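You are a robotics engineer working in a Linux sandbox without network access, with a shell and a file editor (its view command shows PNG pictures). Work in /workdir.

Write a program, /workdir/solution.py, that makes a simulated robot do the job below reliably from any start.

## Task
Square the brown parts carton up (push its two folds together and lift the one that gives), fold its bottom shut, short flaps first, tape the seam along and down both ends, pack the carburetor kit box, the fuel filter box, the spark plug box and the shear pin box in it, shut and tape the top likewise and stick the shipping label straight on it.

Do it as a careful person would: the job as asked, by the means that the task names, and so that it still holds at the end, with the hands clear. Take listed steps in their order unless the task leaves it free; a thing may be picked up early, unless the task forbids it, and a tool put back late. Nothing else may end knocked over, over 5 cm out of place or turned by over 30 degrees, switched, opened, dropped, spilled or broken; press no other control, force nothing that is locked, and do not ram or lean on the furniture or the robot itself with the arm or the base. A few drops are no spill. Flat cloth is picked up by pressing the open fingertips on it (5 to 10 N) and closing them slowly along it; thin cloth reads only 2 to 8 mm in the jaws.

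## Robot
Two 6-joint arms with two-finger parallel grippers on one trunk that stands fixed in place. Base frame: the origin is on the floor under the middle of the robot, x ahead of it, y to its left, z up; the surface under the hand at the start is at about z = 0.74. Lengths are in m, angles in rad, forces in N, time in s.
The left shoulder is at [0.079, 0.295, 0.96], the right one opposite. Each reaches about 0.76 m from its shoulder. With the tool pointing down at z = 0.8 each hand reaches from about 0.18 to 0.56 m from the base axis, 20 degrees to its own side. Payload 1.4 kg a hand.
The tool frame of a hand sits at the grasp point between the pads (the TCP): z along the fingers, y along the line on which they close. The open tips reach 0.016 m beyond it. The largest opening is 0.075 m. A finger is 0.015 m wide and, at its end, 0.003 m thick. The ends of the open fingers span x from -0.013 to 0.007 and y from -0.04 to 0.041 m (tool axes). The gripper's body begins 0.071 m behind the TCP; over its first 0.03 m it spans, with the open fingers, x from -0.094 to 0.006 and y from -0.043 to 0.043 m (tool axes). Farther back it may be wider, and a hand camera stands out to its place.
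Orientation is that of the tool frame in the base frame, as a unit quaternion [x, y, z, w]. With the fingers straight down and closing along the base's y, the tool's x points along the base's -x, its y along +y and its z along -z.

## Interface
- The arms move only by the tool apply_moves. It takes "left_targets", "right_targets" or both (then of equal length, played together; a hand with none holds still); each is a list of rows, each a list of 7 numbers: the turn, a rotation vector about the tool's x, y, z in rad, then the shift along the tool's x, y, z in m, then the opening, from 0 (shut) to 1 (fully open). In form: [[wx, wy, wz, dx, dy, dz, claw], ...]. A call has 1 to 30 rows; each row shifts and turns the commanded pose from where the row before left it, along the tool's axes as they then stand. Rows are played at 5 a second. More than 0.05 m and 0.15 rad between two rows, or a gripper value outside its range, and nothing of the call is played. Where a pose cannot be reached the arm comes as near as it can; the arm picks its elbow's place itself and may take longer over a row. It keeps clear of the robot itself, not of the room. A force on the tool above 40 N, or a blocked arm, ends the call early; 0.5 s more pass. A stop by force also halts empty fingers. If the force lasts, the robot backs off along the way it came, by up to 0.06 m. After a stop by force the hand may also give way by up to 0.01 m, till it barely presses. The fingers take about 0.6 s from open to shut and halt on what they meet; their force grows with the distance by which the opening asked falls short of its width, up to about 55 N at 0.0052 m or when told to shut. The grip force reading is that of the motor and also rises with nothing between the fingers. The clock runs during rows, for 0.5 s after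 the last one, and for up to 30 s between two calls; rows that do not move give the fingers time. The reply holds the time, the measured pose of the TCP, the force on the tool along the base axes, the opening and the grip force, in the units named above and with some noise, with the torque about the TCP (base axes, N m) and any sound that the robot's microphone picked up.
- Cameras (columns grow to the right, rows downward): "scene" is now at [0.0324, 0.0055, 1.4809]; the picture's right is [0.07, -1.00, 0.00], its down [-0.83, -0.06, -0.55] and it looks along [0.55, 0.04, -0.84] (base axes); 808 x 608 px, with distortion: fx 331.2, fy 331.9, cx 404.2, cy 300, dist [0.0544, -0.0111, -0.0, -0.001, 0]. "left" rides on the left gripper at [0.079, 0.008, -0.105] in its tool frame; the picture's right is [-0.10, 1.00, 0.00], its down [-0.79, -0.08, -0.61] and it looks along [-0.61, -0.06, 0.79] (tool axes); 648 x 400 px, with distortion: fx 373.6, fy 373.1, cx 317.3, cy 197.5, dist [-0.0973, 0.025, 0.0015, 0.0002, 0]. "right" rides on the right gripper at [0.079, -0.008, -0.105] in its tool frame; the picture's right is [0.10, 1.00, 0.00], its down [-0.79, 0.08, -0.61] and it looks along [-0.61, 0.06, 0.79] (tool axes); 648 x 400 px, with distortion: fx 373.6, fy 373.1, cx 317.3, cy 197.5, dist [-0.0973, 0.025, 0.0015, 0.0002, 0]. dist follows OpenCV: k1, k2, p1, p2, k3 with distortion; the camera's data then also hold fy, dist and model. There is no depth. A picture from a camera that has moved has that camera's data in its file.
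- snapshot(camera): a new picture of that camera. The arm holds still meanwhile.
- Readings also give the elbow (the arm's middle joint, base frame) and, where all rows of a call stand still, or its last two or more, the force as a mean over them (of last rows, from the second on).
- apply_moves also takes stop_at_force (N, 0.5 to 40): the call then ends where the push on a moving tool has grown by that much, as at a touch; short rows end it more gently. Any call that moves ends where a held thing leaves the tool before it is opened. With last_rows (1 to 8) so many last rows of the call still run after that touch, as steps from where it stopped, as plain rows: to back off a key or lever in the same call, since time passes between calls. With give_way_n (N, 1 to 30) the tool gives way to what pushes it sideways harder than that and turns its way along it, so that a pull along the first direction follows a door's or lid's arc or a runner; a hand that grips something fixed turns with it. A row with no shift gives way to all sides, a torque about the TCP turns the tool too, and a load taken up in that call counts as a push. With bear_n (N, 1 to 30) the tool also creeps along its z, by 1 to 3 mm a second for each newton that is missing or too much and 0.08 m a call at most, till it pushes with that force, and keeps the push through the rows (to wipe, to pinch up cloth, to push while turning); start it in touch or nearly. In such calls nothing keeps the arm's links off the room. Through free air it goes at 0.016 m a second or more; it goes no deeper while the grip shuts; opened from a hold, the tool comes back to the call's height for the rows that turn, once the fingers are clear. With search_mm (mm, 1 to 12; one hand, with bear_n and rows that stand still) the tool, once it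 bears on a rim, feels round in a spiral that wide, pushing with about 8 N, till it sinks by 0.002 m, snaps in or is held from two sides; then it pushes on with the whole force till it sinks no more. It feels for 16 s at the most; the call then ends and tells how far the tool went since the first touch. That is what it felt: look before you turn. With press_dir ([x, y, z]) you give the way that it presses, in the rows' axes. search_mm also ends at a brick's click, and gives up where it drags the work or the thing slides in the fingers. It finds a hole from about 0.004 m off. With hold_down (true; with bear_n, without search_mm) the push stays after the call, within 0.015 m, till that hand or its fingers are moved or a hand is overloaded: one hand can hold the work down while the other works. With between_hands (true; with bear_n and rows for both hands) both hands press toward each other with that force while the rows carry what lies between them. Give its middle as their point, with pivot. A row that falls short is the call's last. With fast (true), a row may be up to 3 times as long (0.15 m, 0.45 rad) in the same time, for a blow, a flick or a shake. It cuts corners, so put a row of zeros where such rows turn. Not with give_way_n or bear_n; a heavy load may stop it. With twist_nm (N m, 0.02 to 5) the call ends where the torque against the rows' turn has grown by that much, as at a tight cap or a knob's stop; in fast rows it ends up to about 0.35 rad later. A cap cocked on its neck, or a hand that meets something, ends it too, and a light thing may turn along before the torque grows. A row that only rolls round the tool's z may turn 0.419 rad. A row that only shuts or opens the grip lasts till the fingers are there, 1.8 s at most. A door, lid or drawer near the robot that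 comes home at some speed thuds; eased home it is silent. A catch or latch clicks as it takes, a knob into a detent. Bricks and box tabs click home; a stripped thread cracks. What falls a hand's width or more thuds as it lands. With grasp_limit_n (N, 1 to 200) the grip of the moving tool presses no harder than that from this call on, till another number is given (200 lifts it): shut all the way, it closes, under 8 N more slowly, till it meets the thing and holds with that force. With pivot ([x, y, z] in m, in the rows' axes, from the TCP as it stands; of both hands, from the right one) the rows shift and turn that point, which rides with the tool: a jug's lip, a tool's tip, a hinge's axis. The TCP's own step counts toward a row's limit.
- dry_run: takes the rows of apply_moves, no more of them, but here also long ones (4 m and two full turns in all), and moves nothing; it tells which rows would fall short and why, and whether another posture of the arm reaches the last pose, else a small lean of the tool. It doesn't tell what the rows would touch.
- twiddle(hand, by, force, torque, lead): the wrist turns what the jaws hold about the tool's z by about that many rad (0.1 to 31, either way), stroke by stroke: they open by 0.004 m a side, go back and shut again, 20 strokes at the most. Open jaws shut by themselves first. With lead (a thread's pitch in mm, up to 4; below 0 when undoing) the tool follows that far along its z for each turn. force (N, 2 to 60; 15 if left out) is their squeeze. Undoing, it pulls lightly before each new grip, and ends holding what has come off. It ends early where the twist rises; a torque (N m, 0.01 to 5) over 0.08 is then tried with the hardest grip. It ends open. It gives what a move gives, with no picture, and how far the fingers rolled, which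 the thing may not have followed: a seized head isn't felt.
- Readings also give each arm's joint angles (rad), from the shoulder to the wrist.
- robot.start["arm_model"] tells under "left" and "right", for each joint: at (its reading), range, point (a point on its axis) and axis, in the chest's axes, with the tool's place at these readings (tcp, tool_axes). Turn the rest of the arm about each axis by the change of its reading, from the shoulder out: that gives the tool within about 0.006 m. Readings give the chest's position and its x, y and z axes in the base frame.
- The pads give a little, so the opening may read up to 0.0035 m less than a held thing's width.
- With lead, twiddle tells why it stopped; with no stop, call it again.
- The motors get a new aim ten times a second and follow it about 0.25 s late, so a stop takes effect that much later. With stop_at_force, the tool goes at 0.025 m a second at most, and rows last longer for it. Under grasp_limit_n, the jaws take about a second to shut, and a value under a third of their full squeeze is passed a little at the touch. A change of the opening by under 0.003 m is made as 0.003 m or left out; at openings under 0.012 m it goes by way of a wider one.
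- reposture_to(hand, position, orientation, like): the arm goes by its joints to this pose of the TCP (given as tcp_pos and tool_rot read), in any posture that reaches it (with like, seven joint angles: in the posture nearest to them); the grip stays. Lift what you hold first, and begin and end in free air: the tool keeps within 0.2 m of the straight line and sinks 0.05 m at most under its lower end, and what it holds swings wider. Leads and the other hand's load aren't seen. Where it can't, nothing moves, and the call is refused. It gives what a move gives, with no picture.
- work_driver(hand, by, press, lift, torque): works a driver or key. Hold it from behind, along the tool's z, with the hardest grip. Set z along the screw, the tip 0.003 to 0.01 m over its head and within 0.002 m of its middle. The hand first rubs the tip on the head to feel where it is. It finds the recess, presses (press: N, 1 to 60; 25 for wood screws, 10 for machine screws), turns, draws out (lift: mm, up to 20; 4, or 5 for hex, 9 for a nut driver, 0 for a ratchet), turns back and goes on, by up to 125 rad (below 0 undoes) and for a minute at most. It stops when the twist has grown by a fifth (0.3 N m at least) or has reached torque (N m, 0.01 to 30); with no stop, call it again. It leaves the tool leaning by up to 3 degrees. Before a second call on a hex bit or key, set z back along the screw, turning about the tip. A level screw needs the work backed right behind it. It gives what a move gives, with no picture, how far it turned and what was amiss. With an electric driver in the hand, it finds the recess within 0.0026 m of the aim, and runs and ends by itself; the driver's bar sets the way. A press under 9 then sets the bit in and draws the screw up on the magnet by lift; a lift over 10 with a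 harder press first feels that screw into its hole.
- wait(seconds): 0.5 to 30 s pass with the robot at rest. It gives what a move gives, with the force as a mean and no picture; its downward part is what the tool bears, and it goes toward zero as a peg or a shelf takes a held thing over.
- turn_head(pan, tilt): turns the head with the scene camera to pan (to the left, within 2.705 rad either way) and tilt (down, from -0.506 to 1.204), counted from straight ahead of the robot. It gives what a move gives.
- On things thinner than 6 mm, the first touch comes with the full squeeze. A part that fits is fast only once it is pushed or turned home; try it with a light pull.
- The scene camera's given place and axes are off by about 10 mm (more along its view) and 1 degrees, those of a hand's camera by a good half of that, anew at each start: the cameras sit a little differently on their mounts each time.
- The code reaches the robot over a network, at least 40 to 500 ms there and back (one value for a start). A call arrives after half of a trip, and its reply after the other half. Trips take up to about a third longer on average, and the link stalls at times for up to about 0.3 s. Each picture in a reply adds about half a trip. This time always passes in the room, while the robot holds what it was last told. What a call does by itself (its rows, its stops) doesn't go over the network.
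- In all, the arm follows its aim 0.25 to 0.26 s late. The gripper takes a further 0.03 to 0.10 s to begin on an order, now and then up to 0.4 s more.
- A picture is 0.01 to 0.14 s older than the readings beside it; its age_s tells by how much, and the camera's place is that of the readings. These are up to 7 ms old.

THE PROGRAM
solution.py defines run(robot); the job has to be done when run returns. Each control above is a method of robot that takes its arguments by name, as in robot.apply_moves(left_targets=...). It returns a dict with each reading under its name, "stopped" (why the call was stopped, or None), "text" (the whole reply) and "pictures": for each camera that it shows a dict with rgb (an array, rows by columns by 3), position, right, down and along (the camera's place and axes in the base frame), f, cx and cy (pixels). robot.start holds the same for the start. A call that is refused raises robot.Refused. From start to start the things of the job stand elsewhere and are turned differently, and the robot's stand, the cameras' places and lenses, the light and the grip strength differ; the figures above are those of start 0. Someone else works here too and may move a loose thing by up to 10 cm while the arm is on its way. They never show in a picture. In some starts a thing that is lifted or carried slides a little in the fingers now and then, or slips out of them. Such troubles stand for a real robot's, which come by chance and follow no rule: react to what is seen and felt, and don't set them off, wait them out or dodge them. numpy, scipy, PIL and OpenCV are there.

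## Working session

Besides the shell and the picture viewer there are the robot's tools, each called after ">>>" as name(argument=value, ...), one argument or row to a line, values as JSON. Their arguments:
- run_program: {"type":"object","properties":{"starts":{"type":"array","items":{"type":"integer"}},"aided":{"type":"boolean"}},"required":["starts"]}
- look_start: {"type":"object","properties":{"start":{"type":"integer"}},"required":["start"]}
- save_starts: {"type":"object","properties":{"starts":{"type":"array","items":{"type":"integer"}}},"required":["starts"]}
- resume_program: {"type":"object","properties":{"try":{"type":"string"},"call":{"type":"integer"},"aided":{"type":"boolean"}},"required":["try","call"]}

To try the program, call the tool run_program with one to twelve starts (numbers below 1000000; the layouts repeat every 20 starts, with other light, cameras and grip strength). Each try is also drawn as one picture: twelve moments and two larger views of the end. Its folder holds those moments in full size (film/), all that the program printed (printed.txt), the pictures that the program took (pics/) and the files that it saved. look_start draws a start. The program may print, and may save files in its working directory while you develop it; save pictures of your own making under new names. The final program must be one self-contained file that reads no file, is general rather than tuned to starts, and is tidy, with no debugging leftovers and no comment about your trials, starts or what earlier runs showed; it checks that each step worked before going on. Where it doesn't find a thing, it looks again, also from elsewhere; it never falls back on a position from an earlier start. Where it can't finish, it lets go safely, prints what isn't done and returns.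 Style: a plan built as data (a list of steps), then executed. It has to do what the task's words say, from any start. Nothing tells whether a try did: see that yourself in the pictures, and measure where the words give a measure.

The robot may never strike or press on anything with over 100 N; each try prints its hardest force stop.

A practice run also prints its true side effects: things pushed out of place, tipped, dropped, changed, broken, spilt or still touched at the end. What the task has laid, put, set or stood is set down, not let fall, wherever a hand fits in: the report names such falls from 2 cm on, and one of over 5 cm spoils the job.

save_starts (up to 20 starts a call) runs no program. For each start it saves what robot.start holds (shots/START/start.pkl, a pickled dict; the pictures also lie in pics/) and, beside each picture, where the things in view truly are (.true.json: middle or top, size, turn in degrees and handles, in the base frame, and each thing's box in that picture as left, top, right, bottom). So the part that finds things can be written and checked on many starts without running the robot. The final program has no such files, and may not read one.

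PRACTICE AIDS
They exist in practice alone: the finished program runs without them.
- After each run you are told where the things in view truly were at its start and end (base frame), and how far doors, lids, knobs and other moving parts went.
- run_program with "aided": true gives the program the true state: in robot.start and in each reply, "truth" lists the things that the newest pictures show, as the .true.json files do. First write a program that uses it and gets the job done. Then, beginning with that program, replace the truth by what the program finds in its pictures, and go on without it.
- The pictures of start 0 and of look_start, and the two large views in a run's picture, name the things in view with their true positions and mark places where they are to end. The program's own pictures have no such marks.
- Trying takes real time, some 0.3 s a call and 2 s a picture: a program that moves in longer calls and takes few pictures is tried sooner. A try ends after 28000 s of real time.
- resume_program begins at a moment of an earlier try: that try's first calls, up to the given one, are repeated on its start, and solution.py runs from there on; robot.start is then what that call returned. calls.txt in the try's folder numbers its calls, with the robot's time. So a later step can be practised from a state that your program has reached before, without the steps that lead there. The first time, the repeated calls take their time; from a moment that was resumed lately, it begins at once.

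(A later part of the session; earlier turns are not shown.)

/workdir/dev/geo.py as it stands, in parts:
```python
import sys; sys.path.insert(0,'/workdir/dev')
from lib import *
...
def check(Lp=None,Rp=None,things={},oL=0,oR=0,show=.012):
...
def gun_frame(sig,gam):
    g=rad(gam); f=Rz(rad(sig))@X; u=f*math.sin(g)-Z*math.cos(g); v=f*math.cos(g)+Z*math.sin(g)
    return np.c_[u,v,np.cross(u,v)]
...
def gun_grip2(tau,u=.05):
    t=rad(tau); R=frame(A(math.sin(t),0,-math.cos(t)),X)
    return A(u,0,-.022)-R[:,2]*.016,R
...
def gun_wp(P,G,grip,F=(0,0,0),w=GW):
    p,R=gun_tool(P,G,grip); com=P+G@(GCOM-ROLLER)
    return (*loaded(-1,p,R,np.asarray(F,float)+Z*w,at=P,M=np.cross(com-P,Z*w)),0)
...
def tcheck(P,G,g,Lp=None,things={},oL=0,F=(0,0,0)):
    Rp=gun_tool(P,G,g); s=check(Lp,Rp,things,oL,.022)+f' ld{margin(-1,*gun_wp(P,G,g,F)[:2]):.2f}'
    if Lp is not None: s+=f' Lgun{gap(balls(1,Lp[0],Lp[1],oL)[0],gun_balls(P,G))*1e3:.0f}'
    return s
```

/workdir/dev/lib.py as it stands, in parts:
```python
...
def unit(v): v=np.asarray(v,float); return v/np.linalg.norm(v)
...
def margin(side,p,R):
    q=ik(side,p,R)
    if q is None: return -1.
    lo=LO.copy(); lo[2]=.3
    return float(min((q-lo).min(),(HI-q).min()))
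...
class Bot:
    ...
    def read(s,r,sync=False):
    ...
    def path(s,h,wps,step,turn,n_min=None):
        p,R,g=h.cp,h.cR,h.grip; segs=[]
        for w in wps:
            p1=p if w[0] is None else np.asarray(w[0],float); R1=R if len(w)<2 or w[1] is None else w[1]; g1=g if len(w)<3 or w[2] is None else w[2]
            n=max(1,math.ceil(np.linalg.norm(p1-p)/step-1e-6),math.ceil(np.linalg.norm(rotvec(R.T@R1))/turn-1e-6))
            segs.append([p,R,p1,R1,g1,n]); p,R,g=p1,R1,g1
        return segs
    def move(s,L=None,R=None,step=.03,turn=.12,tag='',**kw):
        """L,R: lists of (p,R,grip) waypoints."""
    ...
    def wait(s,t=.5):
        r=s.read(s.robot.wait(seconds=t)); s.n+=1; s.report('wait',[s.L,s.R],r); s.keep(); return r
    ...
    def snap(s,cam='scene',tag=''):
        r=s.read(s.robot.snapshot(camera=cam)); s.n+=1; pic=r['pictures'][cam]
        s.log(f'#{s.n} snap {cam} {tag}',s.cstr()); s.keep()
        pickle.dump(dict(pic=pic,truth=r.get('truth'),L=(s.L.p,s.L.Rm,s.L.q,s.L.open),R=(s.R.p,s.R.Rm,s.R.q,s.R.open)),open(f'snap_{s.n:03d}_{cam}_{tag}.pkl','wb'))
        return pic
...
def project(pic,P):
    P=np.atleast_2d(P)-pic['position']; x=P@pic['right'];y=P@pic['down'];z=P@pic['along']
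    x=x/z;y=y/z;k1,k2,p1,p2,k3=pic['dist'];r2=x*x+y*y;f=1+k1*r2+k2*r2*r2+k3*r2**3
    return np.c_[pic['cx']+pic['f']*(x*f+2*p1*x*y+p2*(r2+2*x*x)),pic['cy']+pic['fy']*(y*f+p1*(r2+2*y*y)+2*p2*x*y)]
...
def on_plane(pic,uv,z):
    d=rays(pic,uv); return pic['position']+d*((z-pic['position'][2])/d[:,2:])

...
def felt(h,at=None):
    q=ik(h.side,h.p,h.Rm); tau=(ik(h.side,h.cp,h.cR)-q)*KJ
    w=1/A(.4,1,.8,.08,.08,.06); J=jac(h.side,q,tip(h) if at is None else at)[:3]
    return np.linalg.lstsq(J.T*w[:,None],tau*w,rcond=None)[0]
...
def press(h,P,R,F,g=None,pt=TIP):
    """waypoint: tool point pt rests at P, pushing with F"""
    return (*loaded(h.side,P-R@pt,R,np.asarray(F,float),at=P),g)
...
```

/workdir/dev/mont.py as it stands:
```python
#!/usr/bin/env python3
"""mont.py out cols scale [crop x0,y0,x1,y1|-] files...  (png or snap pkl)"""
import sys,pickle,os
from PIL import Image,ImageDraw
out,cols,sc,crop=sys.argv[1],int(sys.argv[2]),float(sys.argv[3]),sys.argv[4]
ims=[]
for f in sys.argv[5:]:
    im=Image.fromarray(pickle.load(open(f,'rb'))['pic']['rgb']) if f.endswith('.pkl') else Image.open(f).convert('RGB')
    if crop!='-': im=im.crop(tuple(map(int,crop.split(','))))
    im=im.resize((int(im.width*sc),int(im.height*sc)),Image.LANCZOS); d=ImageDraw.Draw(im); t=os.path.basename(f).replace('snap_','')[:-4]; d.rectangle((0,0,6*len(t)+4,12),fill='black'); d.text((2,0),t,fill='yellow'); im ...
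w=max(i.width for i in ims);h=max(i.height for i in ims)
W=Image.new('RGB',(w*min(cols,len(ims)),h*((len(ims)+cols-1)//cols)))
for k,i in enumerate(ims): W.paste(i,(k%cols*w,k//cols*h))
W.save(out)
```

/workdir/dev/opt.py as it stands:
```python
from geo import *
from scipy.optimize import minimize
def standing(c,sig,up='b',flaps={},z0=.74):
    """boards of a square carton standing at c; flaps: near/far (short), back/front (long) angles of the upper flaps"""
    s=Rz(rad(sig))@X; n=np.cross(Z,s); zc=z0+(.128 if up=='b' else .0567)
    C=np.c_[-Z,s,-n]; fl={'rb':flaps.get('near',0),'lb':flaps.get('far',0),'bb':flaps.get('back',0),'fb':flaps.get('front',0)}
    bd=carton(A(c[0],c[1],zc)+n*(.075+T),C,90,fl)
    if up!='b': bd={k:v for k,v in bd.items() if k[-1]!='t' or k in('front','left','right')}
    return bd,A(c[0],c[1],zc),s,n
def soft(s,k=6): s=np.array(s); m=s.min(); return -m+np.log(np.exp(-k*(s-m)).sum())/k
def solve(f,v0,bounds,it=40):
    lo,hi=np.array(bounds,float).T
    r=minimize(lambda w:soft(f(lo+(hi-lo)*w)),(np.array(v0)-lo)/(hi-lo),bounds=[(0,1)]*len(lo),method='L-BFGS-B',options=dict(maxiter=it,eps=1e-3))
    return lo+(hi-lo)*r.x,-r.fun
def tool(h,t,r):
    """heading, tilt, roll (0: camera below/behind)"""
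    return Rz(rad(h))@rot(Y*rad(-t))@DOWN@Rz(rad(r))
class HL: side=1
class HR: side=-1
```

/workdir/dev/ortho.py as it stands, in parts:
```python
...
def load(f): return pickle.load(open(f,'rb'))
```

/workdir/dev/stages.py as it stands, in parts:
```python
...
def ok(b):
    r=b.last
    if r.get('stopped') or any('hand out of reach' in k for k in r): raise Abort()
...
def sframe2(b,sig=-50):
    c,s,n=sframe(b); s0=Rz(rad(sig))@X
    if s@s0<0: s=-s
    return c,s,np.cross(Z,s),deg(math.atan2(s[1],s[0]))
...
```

View /workdir/pics/a.png

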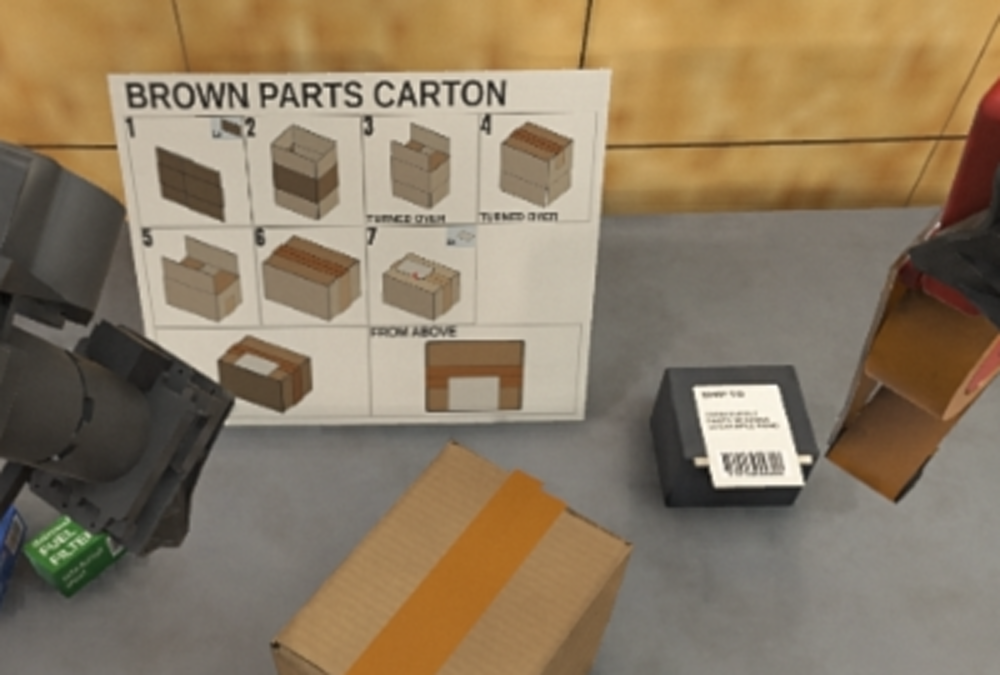

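```bash
cd /workdir; python3 - <<'E'
import sys; sys.path.insert(0,'/workdir/dev')
from lib import *
pic=pickle.load(open('runs/053_start8/snap_008_scene_.pkl','rb'))['pic']
BR,BL=on_plane(pic,[[473.5,228],[305,230]],.742); print(BR,BL)
for z in (.9,.95,1,1.02,1.04,1.06):
    TR,TL=on_plane(pic,[[484.5,88],[283.5,89.5]],z); print(z,TR,TL,np.linalg.norm(TR-TL),np.linalg.norm(BR-BL))
print(on_plane(pic,[[506.5,207],[557.5,206.5],[567,243],[509,246]],.812),on_plane(pic,[[506,262],[560,262]],.74),on_plane(pic,[[518,214],[552,214],[562,254],[524,255]],.815))
# leaflet foot relative to the carton in the other layouts
for i in range(20):
    p=pickle.load(open(f'shots/{i}/start.pkl','rb'))['pictures']['scene']
    k=.004; xs=np.arange(.85,.4,-k); ys=np.arange(.4,-.5,-k)
    P=np.stack([*np.meshgrid(xs,ys,indexing='ij'),np.full((len(xs),len(ys)),.74)],-1).reshape(-1,3)
    uv=project(p,P).reshape(len(xs),len(ys),2).astype(np.float32); im=cv2.remap(p['rgb'],uv[...,0],uv[...,1],cv2.INTER_LINEAR)
    for x in (.55,.6,.65,.7): im[int((.85-x)/k),::4]=(255,0,255)
    for y in (0,-.1,-.2,-.3): im[::4,int((.4-y)/k)]=(0,255,255)
    cv2.putText(im,str(i),(3,16),0,.6,(255,0,0),2); globals().setdefault('ims',[]).append(cv2.resize(im,None,fx=1.35,fy=1.35))
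cv2.imwrite('pics/a.png',np.vstack([np.hstack(ims[i:i+5]) for i in range(0,20,5)])[...,::-1])
E
```

```text
[ 0.7215 -0.175   0.742 ] [0.7136 0.2509 0.742 ]
0.9 [ 1.0669 -0.211   0.9   ] [1.0561 0.3169 0.9   ] 0.5279624025988174 0.426000673371689
0.95 [ 0.9776 -0.1928  0.95  ] [0.9678 0.2895 0.95  ] 0.4824484023747816 0.426000673371689
1 [ 0.8884 -0.1746  1.    ] [0.8795 0.2622 1.    ] 0.43693440215074547 0.426000673371689
1.02 [ 0.8527 -0.1673  1.02  ] [0.8442 0.2513 1.02  ] 0.4187288020611311 0.426000673371689
1.04 [ 0.817  -0.1601  1.04  ] [0.8088 0.2404 1.04  ] 0.40052320197151675 0.426000673371689
1.06 [ 0.7814 -0.1528  1.06  ] [0.7735 0.2294 1.06  ] 0.38231760188190234 0.426000673371689
[[ 0.7227 -0.2429  0.812 ]
 [ 0.7233 -0.3631  0.812 ]
 [ 0.6103 -0.3609  0.812 ]
 [ 0.6023 -0.232   0.812 ]] [[ 0.6141 -0.2429  0.74  ]
 [ 0.6138 -0.3705  0.74  ]] [[ 0.6966 -0.2654  0.815 ]
 [ 0.696  -0.3439  0.815 ]
 [ 0.5767 -0.3418  0.815 ]
 [ 0.5742 -0.2598  0.815 ]]
```

View /workdir/pics/a.png

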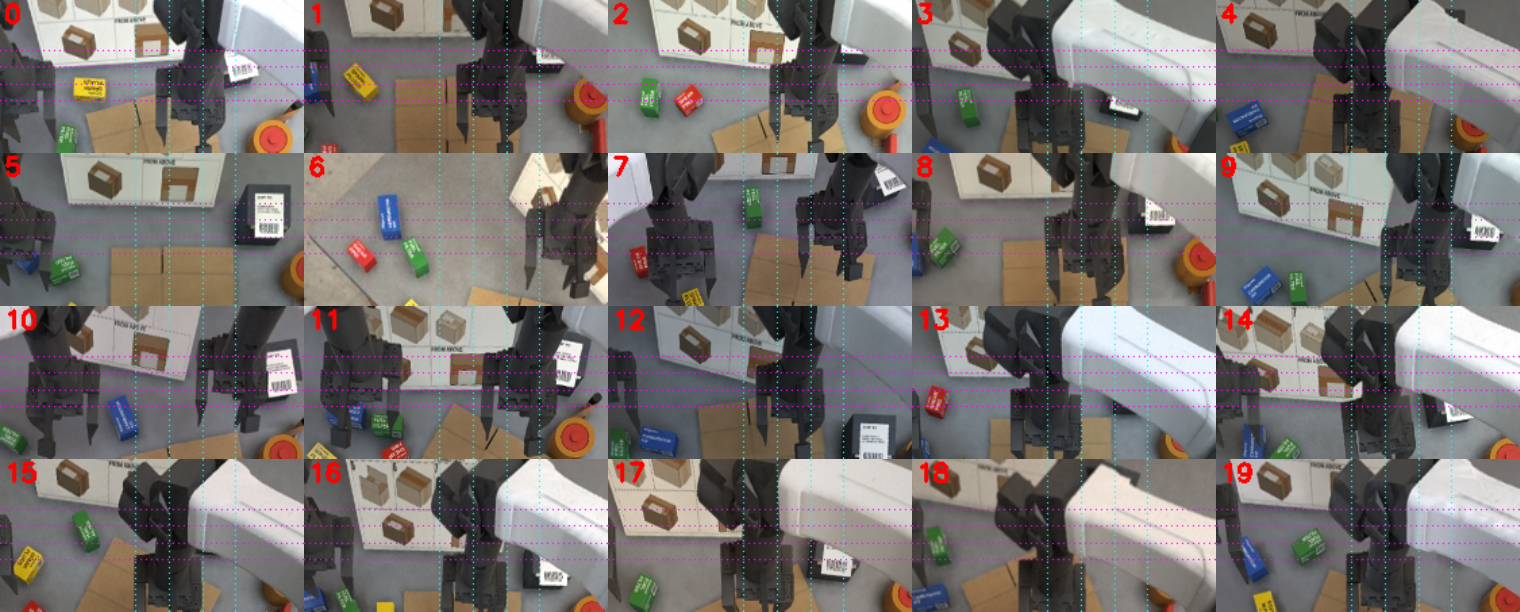

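```bash
cd /workdir
cat >> dev/stages.py <<'E'
def put_gun(b,g,o,yaw):
    R=b.R; G=Rz(rad(yaw)); P=A(o[0],o[1],.769)+G@ROLLER
    b.via(R,[gun_wp(A(.46,-.45,.95),gun_frame(-90,70),g),gun_wp(P+Z*.1,G,g),gun_wp(P+Z*.04,G,g)],tag='gdown'); ok(b)
    b.via(R,[gun_wp(P+Z*.01,G,g),gun_wp(P,G,g,w=0)],step=.008,tag='gset'); ok(b)
    p,Rm=R.p,R.Rm
    b.via(R,[(p,Rm,0),(p,Rm,.8),(p,Rm,.8),(p,Rm,.8),(p-Rm[:,2]*.12,Rm,.8)]); ok(b)
def grip2(c,sg,z,F,out=0,tilt=55,roll=0,g=1):
    """waypoints of both hands squeezing the long walls"""
    n=Rz(rad(sg))@Y; P=A(c[0],c[1],z); RL=tool(max(sg-90,-100),55,0); RR=tool(sg+90,tilt,roll)
    return press(HL,P+n*(.079+out),RL,-n*F,0),press(HR,P-n*(.079+out),RR,n*F,g)
def two(b,ws,**kw): b.move(L=[w[0] for w in ws],R=[w[1] for w in ws],**kw); ok(b)
def shift(b,c1,sg1,z):
    c,s,n,sg=sframe2(b,-30)
    two(b,[grip2(c,sg,z+.13,0,.05),grip2(c,sg,z,0,.03)],tag='near')
    two(b,[grip2(c,sg,z,0,.005),grip2(c,sg,z,5)],step=.01,tag='squeeze')
    two(b,[grip2(c[:2]+(A(*c1)-c[:2])*k,sg+(sg1-sg)*k,z+.008,5) for k in (0,.5,1)]+[grip2(c1,sg1,z,5)],step=.012,tag='shift')
    two(b,[grip2(c1,sg1,z,0,.03)],step=.01,tag='free')
def turn_over(b,r0=90,F=6):
    c,s,n,sg=sframe2(b,-30); G=lambda z,F,r,out=0: grip2(c,sg,z,F,out,90,r,.667)
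    two(b,[grip2(c,sg,.90,0,.04,75,r0*.5),G(.855,0,r0,.03)],tag='near'); b.snap('scene')
    two(b,[G(.853,0,r0,.005),G(.853,F,r0)],step=.01,tag='squeeze')
    two(b,[G(.93,F,r0)],step=.012,tag='lift'); b.snap('scene')
    for k in (.5,0,-.5,-1): two(b,[G(.93,F,r0*(k+j)) for j in (.33,.17,0)],step=.012,turn=.1,tag='roll'); b.snap('scene')
    two(b,[G(.84,F,-r0)],step=.012,tag='lower'); two(b,[G(.808,F,-r0)],step=.008,tag='set'); b.snap('scene')
    two(b,[G(.808,0,-r0,.03)],step=.01,tag='free'); two(b,[G(.88,0,-r0,.04),grip2(c,sg,.97,0,.08,60,-r0*.5)]); b.snap('scene')
E
cat > /tmp/c.py <<'E'
import sys; sys.path.insert(0,'/workdir/dev')
from stages import *
for c,sg in (((.41,-.04),-30),((.427,-.107),-18)):
  for z,F,t,r,out in ((.853,0,90,90,.03),(.853,6,90,90,0),(.853,0,90,-90,.03),(.93,6,90,0,0),(.808,6,90,-90,0),(.808,0,90,-90,.03),(.808,0,90,90,.03),(.87,5,55,0,0),(.87,0,55,0,.03)):
    w=grip2(c,sg,z,F,out,t,r); print(sg,z,F,t,r,check(*w,{},0,.05))
g=gun_grip2(20)
for o,yaw in (((.42,-.42),-120),((.42,-.45),-130)):
    G=Rz(rad(yaw)); P=A(*o,.769)+G@ROLLER; print(tcheck(P,G,g),tcheck(P+Z*.1,G,g))
E
python3 /tmp/c.py
```

```text
-30 0.853 0 90 90 L m0.58 pl280 tb101 | R m-0.60 pl33 tb67 | LR215
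-30 0.853 6 90 90 L m0.51 pl253 tb97 | R m-0.52 pl50 tb68 | LR121
-30 0.853 0 90 -90 L m0.58 pl280 tb101 | R m-1.07 pl-33 tb67 | LR215
-30 0.93 6 90 0 L m0.51 pl278 tb110 | R m-0.02 pl98 tb88 | LR122
-30 0.808 6 90 -90 L m0.51 pl244 tb51 | R m-0.99 pl-18 tb23 | LR121
-30 0.808 0 90 -90 L m0.58 pl273 tb56 | R m-1.12 pl-24 tb22 | LR215
-30 0.808 0 90 90 L m0.58 pl273 tb56 | R m-0.70 pl34 tb22 | LR215
-30 0.87 5 55 0 L m0.52 pl260 tb110 | R m0.54 pl133 tb110 | LR111
-30 0.87 0 55 0 L m0.58 pl285 tb110 | R m0.46 pl99 tb110 | LR198
-18 0.853 0 90 90 L m0.61 pl277 tb101 | R m-0.20 pl90 tb67 | LR215
-18 0.853 6 90 90 L m0.55 pl259 tb100 | R m-0.19 pl101 tb67 | LR120
-18 0.853 0 90 -90 L m0.61 pl277 tb101 | R m-0.58 pl28 tb67 | LR215
-18 0.93 6 90 0 L m0.55 pl286 tb110 | R m0.09 pl133 tb85 | LR123
-18 0.808 6 90 -90 L m0.55 pl251 tb56 | R m-0.67 pl38 tb22 | LR120
-18 0.808 0 90 -90 L m0.61 pl269 tb56 | R m-0.68 pl29 tb22 | LR215
-18 0.808 0 90 90 L m0.61 pl269 tb56 | R m-0.29 pl90 tb22 | LR215
-18 0.87 5 55 0 L m0.57 pl266 tb110 | R m0.58 pl187 tb110 | LR116
-18 0.87 0 55 0 L m0.61 pl281 tb110 | R m0.61 pl167 tb110 | LR200
R m0.80 pl212 tb59 ld0.77 R m0.49 pl220 tb110 ld0.47
R m0.72 pl207 tb59 ld0.68 R m0.42 pl218 tb110 ld0.39
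```

```bash
cd /workdir; python3 - <<'E'
s=open('dev/stages.py').read()
i=s.index('def grip2'); j=s.index('def two'); k=s.index('def turn_over')
s=s[:i]+'''def grip2(c,sg,z,F,out=0,tilt=55,roll=0,g=1,w=0):
    """waypoints of both hands squeezing the long walls"""
    n=Rz(rad(sg))@Y; P=A(c[0],c[1],z); RR=tool(sg+90,tilt,roll); n=unit(n-RR[:,1]*(n@RR[:,1]))
    RL=tool(max(sg-90,-100),55+deg(-n[2])*.7,0)
    return press(HL,P+n*(.079+out),RL,-n*F+Z*w/2,0),press(HR,P-n*(.079+out),RR,n*F+Z*w/2,g)
'''+s[j:k]+'''def turn_over(b,c1=(.40,-.02),sg1=0,F=6,sign=1):
    c,s,n,sg=sframe2(b,-30); z=.843
    two(b,[grip2(c,sg,z+.13,0,.05),grip2(c,sg,z,0,.03)],tag='near')
    two(b,[grip2(c,sg,z,0,.005),grip2(c,sg,z,F)],step=.01,tag='squeeze')
    two(b,[grip2(c,sg,z+.03,F,w=1),grip2(c1,sg1,.95,F,w=1)],step=.012,tag='lift'); b.snap('scene')
    G=lambda z,r,F=F,out=0,w=1: grip2(c1,sg1,z,F,out,55+15*math.sin(rad(r)),sign*r,1,w)
    for k in (45,90,135,180): two(b,[G(.95,k-j) for j in (30,15,0)],step=.012,turn=.1,tag='roll'); b.snap('scene')
    two(b,[G(.85,180)],step=.012,tag='lower'); two(b,[G(.818,180,w=0)],step=.008,tag='set'); b.snap('scene')
    two(b,[G(.82,180,0,.03,0)],step=.01,tag='free'); two(b,[G(.97,180,0,.06,0)]); b.snap('scene')
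'''
open('dev/stages.py','w').write(s)
E
cat > /tmp/c.py <<'E'
import sys; sys.path.insert(0,'/workdir/dev')
from stages import *
for c,sg in (((.40,-.02),0),((.40,-.02),-8),((.40,-.06),-8),((.40,-.02),8),((.40,.02),0)):
 for sign in (1,-1):
  out=[]
  for z,F,r,o in ((.95,6,0,0),(.95,6,45,0),(.95,6,90,0),(.95,6,135,0),(.95,6,180,0),(.82,6,180,0),(.82,0,180,0),(.82,0,180,.03),(.97,0,180,.06)):
    try:
        w=grip2(c,sg,z,F,o,55+15*math.sin(rad(r)),sign*r); out.append('%.2f/%.2f'%(margin(1,*w[0][:2]),margin(-1,*w[1][:2])))
    except Exception as e: out.append('x')
  print(c,sg,sign,*out)
print(check(*grip2((.4,-.02),0,.825,0,0,55,180),{},0,.075))
E
python3 /tmp/c.py
```

```text
(0.4, -0.02) 0 1 0.58/0.53 0.42/0.39 0.34/0.33 0.46/0.39 0.58/0.35 0.58/0.35 0.65/0.35 0.62/0.51 0.58/0.45
(0.4, -0.02) 0 -1 0.58/0.53 0.46/0.07 0.34/-0.75 0.42/-0.51 0.58/0.35 0.58/0.35 0.65/0.35 0.62/0.51 0.58/0.45
(0.4, -0.02) -8 1 0.52/0.61 0.36/0.47 0.26/0.39 0.38/0.43 0.52/0.09 0.52/0.09 0.60/0.09 0.58/0.25 0.29/0.42
(0.4, -0.02) -8 -1 0.52/0.61 0.38/0.39 0.26/-0.34 0.36/-0.89 0.52/0.09 0.52/0.09 0.60/0.09 0.58/0.25 0.29/0.42
(0.4, -0.06) -8 1 0.55/0.55 0.40/0.40 0.31/0.34 0.43/0.39 0.55/0.31 0.55/0.31 0.63/0.31 0.60/0.48 0.45/0.50
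(0.4, -0.06) -8 -1 0.55/0.55 0.43/0.14 0.31/-0.66 0.40/-0.58 0.55/0.31 0.55/0.31 0.63/0.31 0.60/0.48 0.45/0.50
(0.4, -0.02) 8 1 0.68/0.48 0.52/0.35 0.47/0.31 0.59/0.36 0.68/0.51 0.68/0.54 0.74/0.58 0.69/0.59 0.65/0.19
(0.4, -0.02) 8 -1 0.68/0.48 0.59/-0.29 0.47/-0.95 0.52/-0.12 0.68/0.51 0.68/0.54 0.74/0.58 0.69/0.59 0.65/0.19
(0.4, 0.02) 0 1 0.53/0.58 0.38/0.44 0.28/0.37 0.40/0.41 0.53/0.16 0.53/0.16 0.61/0.16 0.59/0.30 0.40/0.46
(0.4, 0.02) 0 -1 0.53/0.58 0.40/0.30 0.28/-0.45 0.38/-0.80 0.53/0.16 0.53/0.16 0.61/0.16 0.59/0.30 0.40/0.46
L m0.65 pl198 tb73 | R m0.35 pl178 tb61 | LR156
```

```bash
cd /workdir; cat > solution.py <<'E'
import sys; sys.path.insert(0,'/workdir/dev')
from stages import *
def run(robot):
    b=Bot(robot); L,R=b.L,b.R
    try:
        P=tip(L); b.via(L,[at(P,L.Rm),at(P+A(-.03,.1,.08),tool(-80,55,0))],step=.02); ok(b)
        put_gun(b,gun_grip2(20),(.42,-.43),-122); b.snap('right')
        b.via(R,[(A(.36,-.3,1.0),tool(-20,30,0),1)]); ok(b); b.snap('scene')
        turn_over(b,(.40,-.03),2)
    except Abort: b.snap('scene')
E
```

```text
(no output)
```

>>> resume_program(
  try="053_start8",
  call=197,
  aided=true,
)

```text
start 8: the program ran to its end; ended at 340 s after 25 calls; force stops 0; side effects: none; picture: runs/054_start8/film.png
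truly, at the start (base frame, m): brown parts carton middle [0.43, 0.015, 0.742], turned -90.0 degrees; carburetor kit box middle [0.516, 0.378, 0.757], turned -5.0 degrees; brown parts carton inside top [0.383, 0.015, 0.818], turned -90.0 degrees; fuel filter box middle [0.53, 0.284, 0.761], turned -42.0 degrees; spark plug box middle [0.313, 0.286, 0.753], turned 172.0 degrees; shear pin box middle [0.327, 0.404, 0.755], turned -26.0 degrees; shipping label middle [0.6, -0.305, 0.815], turned -90.0 degrees; brown parts carton back bottom flap middle [0.339, -0.135, 0.751], turned to 0.0 degrees (shut 90.0, open 0.0); brown parts carton front bottom flap middle [0.339, 0.015, 0.742], turned to 0.0 degrees (shut 90.0, open 0.0); brown parts carton left bottom flap middle [0.343, 0.045, 0.748], turned to 0.0 degrees (shut 90.0, open 0.0); brown parts carton back wall middle [0.43, -0.135, 0.751], turned to 178.0 degrees (shut 90.0, open 0.0); brown parts carton left wall middle [0.43, 0.045, 0.748], turned to 2.0 degrees (shut 90.0, open 0.0); brown parts carton left top flap middle [0.517, 0.045, 0.748], turned to 0.0 degrees (shut 90.0, open 0.0); brown parts carton back top flap middle [0.521, -0.135, 0.751], turned to 0.0 degrees (shut 90.0, open 0.0); brown parts carton front top flap middle [0.521, 0.015, 0.742], turned to 0.0 degrees (shut 90.0, open 0.0)
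truly, at the end (base frame, m): brown parts carton middle [0.457, 0.084, 0.869], turned -177.0 degrees; carburetor kit box middle [0.516, 0.378, 0.757], turned -5.0 degrees; brown parts carton inside top [0.46, 0.006, 0.914], turned -177.0 degrees; fuel filter box middle [0.53, 0.284, 0.761], turned -42.0 degrees; spark plug box middle [0.313, 0.286, 0.753], turned 172.0 degrees; shear pin box middle [0.327, 0.404, 0.755], turned -26.0 degrees; shipping label middle [0.6, -0.305, 0.815], turned -90.0 degrees; brown parts carton front bottom flap middle [0.458, 0.044, 0.921], turned to 90.3 degrees (shut 90.0, open 0.0); brown parts carton right bottom flap middle [0.388, 0.001, 0.916], turned to 90.0 degrees (shut 90.0, open 0.0); brown parts carton right wall middle [0.35, 0.002, 0.867], turned to 87.4 degrees (shut 90.0, open 0.0); brown parts carton back bottom flap middle [0.455, -0.033, 0.919], turned to 90.2 degrees (shut 90.0, open 0.0); brown parts carton back wall middle [0.457, -0.07, 0.865], turned to 92.6 degrees (shut 90.0, open 0.0); brown parts carton left bottom flap middle [0.526, 0.01, 0.916], turned to 90.0 degrees (shut 90.0, open 0.0); brown parts carton front top flap middle [0.457, 0.085, 0.778], turned to 1.1 degrees (shut 90.0, open 0.0); brown parts carton right top flap middle [0.35, 0.005, 0.78], turned to -0.1 degrees (shut 90.0, open 0.0); brown parts carton left wall middle [0.564, 0.011, 0.867], turned to 87.4 degrees (shut 90.0, open 0.0)
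truly, parts that move: brown parts carton back bottom flap turns from 90 (shut) to 0 (open) degrees: 0 at the start, 0 to 90.3 on the way, 90.2 at the end; brown parts carton front bottom flap turns from 90 (shut) to 0 (open) degrees: 0 at the start, 0 to 90.3 on the way, 90.3 at the end; brown parts carton left bottom flap turns from 90 (shut) to 0 (open) degrees: 0 at the start, 0 to 90 on the way, 90 at the end; brown parts carton back wall turns from 90 (shut) to 0 (open) degrees: 178 at the start, 92.6 to 178 on the way, 92.6 at the end; brown parts carton left wall turns from 90 (shut) to 0 (open) degrees: 2 at the start, 2 to 87.4 on the way, 87.4 at the end; brown parts carton left top flap turns from 90 (shut) to 0 (open) degrees: 0 at the start, 0 to 0 on the way, 0 at the end; brown parts carton back top flap turns from 90 (shut) to 0 (open) degrees: 0 at the start, -36.3 to 1.8 on the way, -23.8 at the end; brown parts carton front top flap turns from 90 (shut) to 0 (open) degrees: 0 at the start, 0 to 7.2 on the way, 1.1 at the end
```

```bash
cd /workdir; dev/lg 26 | sed 's/bbf90//;s/fbf90//;s/lbf90//;s/rbf90//;s/[rl]w87//g' ; python3 dev/mont.py pics/a.png 4 0.75 180,120,620,470 $(ls runs/054_start8/pics/*scene.png | sort -V | tail -8)
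```

```text
resumed /workdir/runs/053_start8/state.pkl 294.7 294.7 0.0005
#1 L 450,34,1019 e2,-3,-7 F-1,0,-2 o0 | C[454,-35,869]y162t90     
#2 gdown R 401,-468,808 e6,10,-10 F1,2,-2 o22
#3 gset R 398,-470,772 e2,-2,10 F-5,2,4 o22
#4 R 418,-435,880 e-2,-2,-4 F-2,0,-2 o60
#5 snap right
#6 R 362,-300,1000 e2,-1,0 F4,0,3 o75
#7 snap scene
#8 near L 468,6,863 e5,-3,11 F0,1,2 o0 R 392,-223,857 e3,1,5 F0,-2,3 o75
#9 squeeze L 454,-24,860 e16,19,-4 F3,6,0 o0 R 400,-197,857 e-3,-19,-8 F-3,-6,0 o75 | C[452,-34,869]y164t90     
#10 lift L 396,39,972 e1,-3,-3 F5,-1,2 o0 R 399,-105,971 e0,-3,-1 F-6,0,-2 o75 | C[449,-15,869]y177t90  btf1.8    
#11 snap scene | C[448,-21,869]y177t90  btf1.8   
#12 roll L 407,37,966 e3,-3,6 F0,0,1 o0 R 384,-109,979 e-2,0,1 F-6,2,-1 o75
#13 snap scene
#14 roll L 398,37,951 e3,-5,-1 F7,-1,0 o0 R 397,-110,981 e-2,0,1 F-3,1,1 o75
#15 snap scene
#16 roll L 387,40,960 e1,-2,-4 F0,0,-2 o0 R 412,-107,978 e0,1,5 F2,0,1 o75
#17 snap scene
#18 roll L 395,38,979 e0,-3,4 F-6,1,-1 o0 R 399,-110,968 e1,1,-1 F4,-1,-1 o75 | C[448,-20,869]y177t90    
#19 snap scene | C[448,-20,869]y177t90     
#20 lower L 399,36,884 e2,-5,8 F0,0,2 o0 R 404,-102,951 e5,8,83 F-6,-2,23 o75 | C[453,-1,869]y177t90  btf-13  ftf7.2   
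#21 set L 399,36,851 e2,-6,9 F0,0,2 o0 R 408,-104,943 e10,7,109 F-9,-2,29 o75 | C[453,10,869]y177t92  btf-22  ftf2.8   
#22 snap scene
#23 free L 397,85,829 e1,-7,0 F3,-1,-2 o0 R 414,-135,927 e10,17,98 F-6,4,22 o75 | C[454,7,892]y177t101  btf-36    
#24 L 393,118,974 e-2,-4,-5 F-1,0,-3 o0 R 405,-180,978 e0,2,-1 F0,1,-4 o75 | C[457,84,869]y-177t92  btf-24    
#25 snap scene
```

View /workdir/pics/a.png

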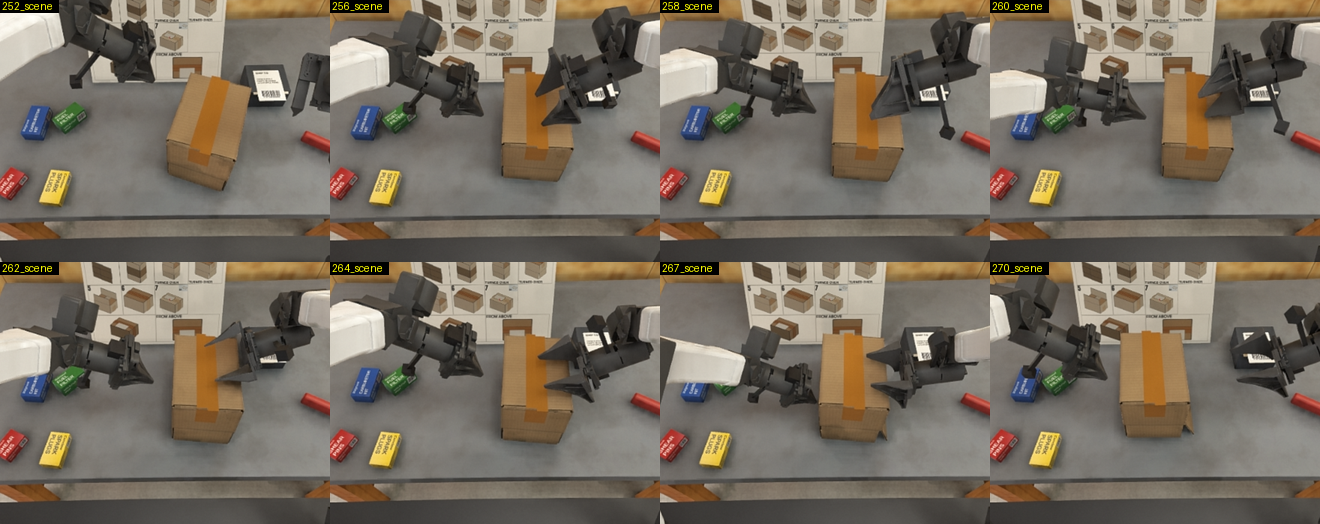

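```bash
cd /workdir; cat > solution.py <<'E'
import sys; sys.path.insert(0,'/workdir/dev')
from stages import *
def run(robot):
    b=Bot(robot); L,R=b.L,b.R
    try:
        b.snap('scene'); c,s,n,sg=sframe2(b,-30); z=.843
        def fl(): b.log('    L',felt(L).round(1),'R',felt(R).round(1),'sep',round((tip(L)-tip(R))@n*1e3))
        two(b,[grip2(c,sg,z,0,.005),grip2(c,sg,z,6)],step=.01,tag='squeeze'); fl()
        two(b,[grip2(c,sg,z,9)],step=.01,tag='squeeze'); fl(); b.snap('left'); b.snap('right')
        for dz in (.01,.02,.03,.045):
            two(b,[grip2(c,sg,z+dz,9,w=1)],step=.012,tag='lift'); fl()
        b.snap('left'); b.snap('right'); b.snap('scene')
        for k in (.25,.5,.75,1):
            two(b,[grip2(c[:2]+(A(.40,-.03)-c[:2])*k,sg+(2-sg)*k,z+.045+.06*k,9,w=1)],step=.012,tag='move'); fl()
        b.snap('scene')
    except Abort: b.snap('scene')
E
```

```text
(no output)
```

>>> resume_program(
  try="054_start8",
  call=205,
  aided=true,
)

```text
start 8: the program ran to its end; ended at 329 s after 17 calls; force stops 0; side effects: parcel back is still touched; picture: runs/055_start8/film.png
truly, at the start (base frame, m): brown parts carton middle [0.43, 0.015, 0.742], turned -90.0 degrees; carburetor kit box middle [0.516, 0.378, 0.757], turned -5.0 degrees; brown parts carton inside top [0.383, 0.015, 0.818], turned -90.0 degrees; fuel filter box middle [0.53, 0.284, 0.761], turned -42.0 degrees; spark plug box middle [0.313, 0.286, 0.753], turned 172.0 degrees; shear pin box middle [0.327, 0.404, 0.755], turned -26.0 degrees; shipping label middle [0.6, -0.305, 0.815], turned -90.0 degrees; brown parts carton back bottom flap middle [0.339, -0.135, 0.751], turned to 0.0 degrees (shut 90.0, open 0.0); brown parts carton front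 bottom flap middle [0.339, 0.015, 0.742], turned to 0.0 degrees (shut 90.0, open 0.0); brown parts carton left bottom flap middle [0.343, 0.045, 0.748], turned to 0.0 degrees (shut 90.0, open 0.0); brown parts carton back wall middle [0.43, -0.135, 0.751], turned to 178.0 degrees (shut 90.0, open 0.0); brown parts carton left wall middle [0.43, 0.045, 0.748], turned to 2.0 degrees (shut 90.0, open 0.0); brown parts carton left top flap middle [0.517, 0.045, 0.748], turned to 0.0 degrees (shut 90.0, open 0.0); brown parts carton back top flap middle [0.521, -0.135, 0.751], turned to 0.0 degrees (shut 90.0, open 0.0); brown parts carton front top flap middle [0.521, 0.015, 0.742], turned to 0.0 degrees (shut 90.0, open 0.0)
truly, at the end (base frame, m): brown parts carton middle [0.449, 0.035, 0.856], turned 177.0 degrees; carburetor kit box middle [0.516, 0.378, 0.757], turned -5.0 degrees; brown parts carton inside top [0.446, -0.013, 0.932], turned 177.0 degrees; fuel filter box middle [0.53, 0.284, 0.761], turned -42.0 degrees; spark plug box middle [0.313, 0.286, 0.753], turned 172.0 degrees; shear pin box middle [0.327, 0.404, 0.755], turned -26.0 degrees; shipping label middle [0.6, -0.305, 0.815], turned -90.0 degrees; brown parts carton right bottom flap middle [0.374, -0.01, 0.935], turned to 90.1 degrees (shut 90.0, open 0.0); brown parts carton front bottom flap middle [0.448, 0.024, 0.92], turned to 90.3 degrees (shut 90.0, open 0.0); brown parts carton back wall middle [0.434, -0.102, 0.924], turned to 92.6 degrees (shut 90.0, open 0.0); brown parts carton back bottom flap middle [0.438, -0.045, 0.954], turned to 90.2 degrees (shut 90.0, open 0.0); brown parts carton right wall middle [0.335, -0.028, 0.89], turned to 87.4 degrees (shut 90.0, open 0.0);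 brown parts carton back top flap middle [0.432, -0.142, 0.841], turned to 0.7 degrees (shut 90.0, open 0.0); brown parts carton left wall middle [0.548, -0.04, 0.89], turned to 87.4 degrees (shut 90.0, open 0.0); brown parts carton right top flap middle [0.333, -0.066, 0.811], turned to 0.8 degrees (shut 90.0, open 0.0); brown parts carton front top flap middle [0.447, -0.006, 0.774], turned to 1.1 degrees (shut 90.0, open 0.0)
truly, parts that move: brown parts carton back bottom flap turns from 90 (shut) to 0 (open) degrees: 0 at the start, 0 to 90.2 on the way, 90.2 at the end; brown parts carton front bottom flap turns from 90 (shut) to 0 (open) degrees: 0 at the start, 0 to 90.3 on the way, 90.3 at the end; brown parts carton left bottom flap turns from 90 (shut) to 0 (open) degrees: 0 at the start, 0 to 90 on the way, 90 at the end; brown parts carton back wall turns from 90 (shut) to 0 (open) degrees: 178 at the start, 92.6 to 178 on the way, 92.6 at the end; brown parts carton left wall turns from 90 (shut) to 0 (open) degrees: 2 at the start, 2 to 87.4 on the way, 87.4 at the end; brown parts carton left top flap turns from 90 (shut) to 0 (open) degrees: 0 at the start, -0.9 to 0 on the way, -0.9 at the end; brown parts carton back top flap turns from 90 (shut) to 0 (open) degrees: 0 at the start, 0 to 0.7 on the way, 0.7 at the end; brown parts carton front top flap turns from 90 (shut) to 0 (open) degrees: 0 at the start, 0 to 1.1 on the way, 1.1 at the end
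```

```bash
cd /workdir; dev/lg 26 250 | sed 's/bbf90//;s/fbf90//;s/lbf90//;s/rbf90//;s/[rl]w87//g' ; dev/see 0 3 0.6 6
```

```text
resumed /workdir/runs/054_start8/state.pkl 316.4 316.4 0.0001
#1 snap scene | C[454,-35,869]y162t90     
#2 squeeze L 456,-23,859 e18,20,-4 F-4,9,1 o0 R 400,-196,857 e-3,-18,-8 F-5,-5,0 o75 | C[453,-34,869]y164t90      >L [-1.6 -5.9 -1.5] R [ 3.2  8.  -3.5] sep 155
#3 squeeze L 455,-25,859 e25,30,-10 F1,9,0 o0 R 401,-195,857 e-4,-26,-15 F-4,-8,1 o75 | C[453,-33,869]y164t89      >L [-2.5 -8.3 -1.2] R [ 3.7 10.2 -2.9] sep 152
#4 snap left | C[453,-33,869]y164t89      
#5 snap right
#6 lift L 453,-24,861 e22,31,-21 F6,9,-1 o0 R 401,-195,863 e-4,-26,-21 F-3,-8,-2 o75 | C[453,-33,869]y164t88       >L [-2.5 -7.7  0.2] R [ 2.9  9.1 -1.1] sep 152
#7 lift L 451,-23,866 e21,32,-26 F0,9,-4 o0 R 404,-195,876 e-2,-26,-18 F-1,-8,-3 o75 | C[453,-32,868]y164t84       >L [-2.7 -7.2  0.3] R [ 2.2  8.7 -1. ] sep 151
#8 lift L 450,-23,875 e21,32,-27 F-2,8,-3 o0 R 404,-195,885 e-2,-26,-18 F-2,-8,-2 o75 | C[453,-33,868]y164t84       >L [-2.6 -7.2  0.6] R [ 2.3  8.8 -1. ] sep 151
#9 lift L 451,-23,888 e21,32,-28 F2,8,-3 o0 R 403,-194,900 e-2,-25,-18 F-4,-6,-1 o75 | C[453,-34,869]y164t84       >L [-2.8 -7.   0.7] R [ 2.2  8.6 -0.9] sep 151
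#10 snap left
#11 snap right
#12 snap scene
#13 move L 440,-4,905 e18,28,-27 F11,4,-2 o0 R 405,-177,922 e2,-27,-11 F-5,-8,2 o75 | C[453,-22,867]y168t80       >L [-2.  -6.5  2.4] R [ 2.2 10.3 -3.1] sep 149
#14 move L 426,18,921 e12,28,-27 F9,6,-1 o0 R 406,-157,940 e6,-26,-6 F-5,-7,1 o75 | C[454,-6,866]y173t77       >L [-1.  -7.1  2.2] R [ 1.5 10.2 -3.3] sep 146
#15 move L 409,35,941 e5,24,-23 F6,5,0 o0 R 407,-134,958 e8,-21,-3 F-2,-5,0 o75 | C[452,11,864]y178t73       >L [ 0.  -6.8  1.3] R [-0.   8.2 -2.3] sep 135
#16 move L 395,29,977 e2,-3,-2 F2,-1,1 o0 R 397,-95,977 e1,-3,1 F-3,0,-1 o75 | C[449,35,856]y177t64       >L [-0.4  2.   2. ] R [ 0.3  1.5 -0.1] sep 91
#17 snap scene | C[449,35,856]y177t64     
```

View /workdir/pics/a.png

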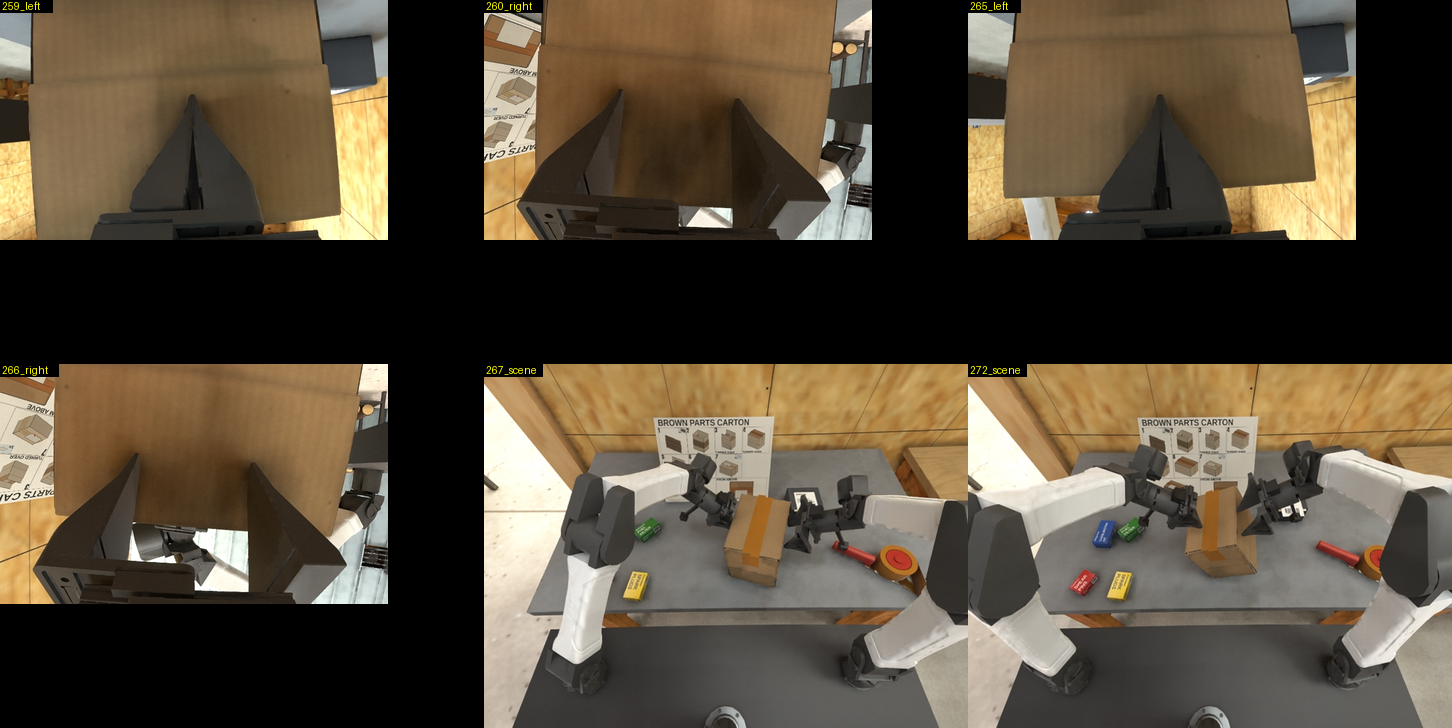

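```bash
cd /workdir; cat > solution.py <<'E'
import sys; sys.path.insert(0,'/workdir/dev')
from stages import *
def run(robot):
    b=Bot(robot); L,R=b.L,b.R
    def fl(): b.log('    L',felt(L).round(1),'R',felt(R).round(1),'sep',round((tip(L)-tip(R))@n*1e3),'zb',b.truth['carton back wall']['centre'][2])
    def G(z,F,tl,rl,tr,rr,gl,gr,out=0):
        P=A(c[0],c[1],z); RL=tool(max(sg-90,-100),tl,rl); RR=tool(sg+90,tr,rr)
        return press(HL,P+n*(.079+out),RL,-n*F,gl),press(HR,P-n*(.079+out),RR,n*F,gr)
    try:
        b.snap('scene')
        for name,a in (('tilt55',(55,0,55,0,0,1)),('tilt40open',(40,0,40,0,1,1)),('side',(45,-80,45,80,0,0)),('tilt68',(70,0,68,0,0,1))):
            c,s,n,sg=sframe2(b,-30); z=.85 if name=='tilt55' else .87
            two(b,[G(z+.02,0,*a,.04),G(z,0,*a,.02)],tag=name)
            two(b,[G(z,0,*a,.005),G(z,9,*a)],step=.012,tag='squeeze'); fl()
            two(b,[G(z+.03,9,*a)],step=.03,tag='lift'); fl()
            b.wait(.5); fl(); b.wait(2); fl()
            two(b,[G(z,9,*a),G(z,0,*a,.03)],step=.012,tag='down')
        b.snap('scene')
    except Abort: b.snap('scene')
E
```

```text
(no output)
```

>>> resume_program(
  try="054_start8",
  call=205,
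  aided=true,
)

```text
start 8: the program ran to its end; ended at 361 s after 26 calls; force stops 0; side effects: none; picture: runs/056_start8/film.png
truly, at the start (base frame, m): brown parts carton middle [0.43, 0.015, 0.742], turned -90.0 degrees; carburetor kit box middle [0.516, 0.378, 0.757], turned -5.0 degrees; brown parts carton inside top [0.383, 0.015, 0.818], turned -90.0 degrees; fuel filter box middle [0.53, 0.284, 0.761], turned -42.0 degrees; spark plug box middle [0.313, 0.286, 0.753], turned 172.0 degrees; shear pin box middle [0.327, 0.404, 0.755], turned -26.0 degrees; shipping label middle [0.6, -0.305, 0.815], turned -90.0 degrees; brown parts carton back bottom flap middle [0.339, -0.135, 0.751], turned to 0.0 degrees (shut 90.0, open 0.0); brown parts carton front bottom flap middle [0.339, 0.015, 0.742], turned to 0.0 degrees (shut 90.0, open 0.0); brown parts carton left bottom flap middle [0.343, 0.045, 0.748], turned to 0.0 degrees (shut 90.0, open 0.0); brown parts carton back wall middle [0.43, -0.135, 0.751], turned to 178.0 degrees (shut 90.0, open 0.0); brown parts carton left wall middle [0.43, 0.045, 0.748], turned to 2.0 degrees (shut 90.0, open 0.0); brown parts carton left top flap middle [0.517, 0.045, 0.748], turned to 0.0 degrees (shut 90.0, open 0.0); brown parts carton back top flap middle [0.521, -0.135, 0.751], turned to 0.0 degrees (shut 90.0, open 0.0); brown parts carton front top flap middle [0.521, 0.015, 0.742], turned to 0.0 degrees (shut 90.0, open 0.0)
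truly, at the end (base frame, m): brown parts carton middle [0.446, -0.041, 0.869], turned 170.0 degrees; carburetor kit box middle [0.516, 0.378, 0.757], turned -5.0 degrees; brown parts carton inside top [0.433, -0.117, 0.916], turned 170.0 degrees; fuel filter box middle [0.53, 0.284, 0.761], turned -42.0 degrees; spark plug box middle [0.313, 0.286, 0.753], turned 172.0 degrees; shear pin box middle [0.327, 0.404, 0.755], turned -26.0 degrees; shipping label middle [0.6, -0.305, 0.815], turned -90.0 degrees; brown parts carton back wall middle [0.413, -0.191, 0.869], turned to 92.6 degrees (shut 90.0, open 0.0); brown parts carton back bottom flap middle [0.42, -0.154, 0.922], turned to 90.2 degrees (shut 90.0, open 0.0); brown parts carton front top flap middle [0.446, -0.042, 0.778], turned to 0.8 degrees (shut 90.0, open 0.0); brown parts carton front bottom flap middle [0.44, -0.079, 0.922], turned to 90.2 degrees (shut 90.0, open 0.0); brown parts carton back top flap middle [0.413, -0.191, 0.778], turned to 0.5 degrees (shut 90.0, open 0.0); brown parts carton right bottom flap middle [0.362, -0.106, 0.918], turned to 90.1 degrees (shut 90.0, open 0.0); brown parts carton left bottom flap middle [0.498, -0.127, 0.918], turned to 89.9 degrees (shut 90.0, open 0.0); brown parts carton left wall middle [0.535, -0.135, 0.869], turned to 87.4 degrees (shut 90.0, open 0.0); brown parts carton right wall middle [0.325, -0.098, 0.869], turned to 87.4 degrees (shut 90.0, open 0.0)
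truly, parts that move: brown parts carton back bottom flap turns from 90 (shut) to 0 (open) degrees: 0 at the start, 0 to 90.2 on the way, 90.2 at the end; brown parts carton front bottom flap turns from 90 (shut) to 0 (open) degrees: 0 at the start, 0 to 90.3 on the way, 90.2 at the end; brown parts carton left bottom flap turns from 90 (shut) to 0 (open) degrees: 0 at the start, 0 to 90 on the way, 89.9 at the end; brown parts carton back wall turns from 90 (shut) to 0 (open) degrees: 178 at the start, 92.6 to 178 on the way, 92.6 at the end; brown parts carton left wall turns from 90 (shut) to 0 (open) degrees: 2 at the start, 2 to 87.4 on the way, 87.4 at the end; brown parts carton left top flap turns from 90 (shut) to 0 (open) degrees: 0 at the start, 0 to 0 on the way, 0 at the end; brown parts carton back top flap turns from 90 (shut) to 0 (open) degrees: 0 at the start, -0.6 to 0.7 on the way, 0.5 at the end; brown parts carton front top flap turns from 90 (shut) to 0 (open) degrees: 0 at the start, 0 to 1.5 on the way, 0.8 at the end
```

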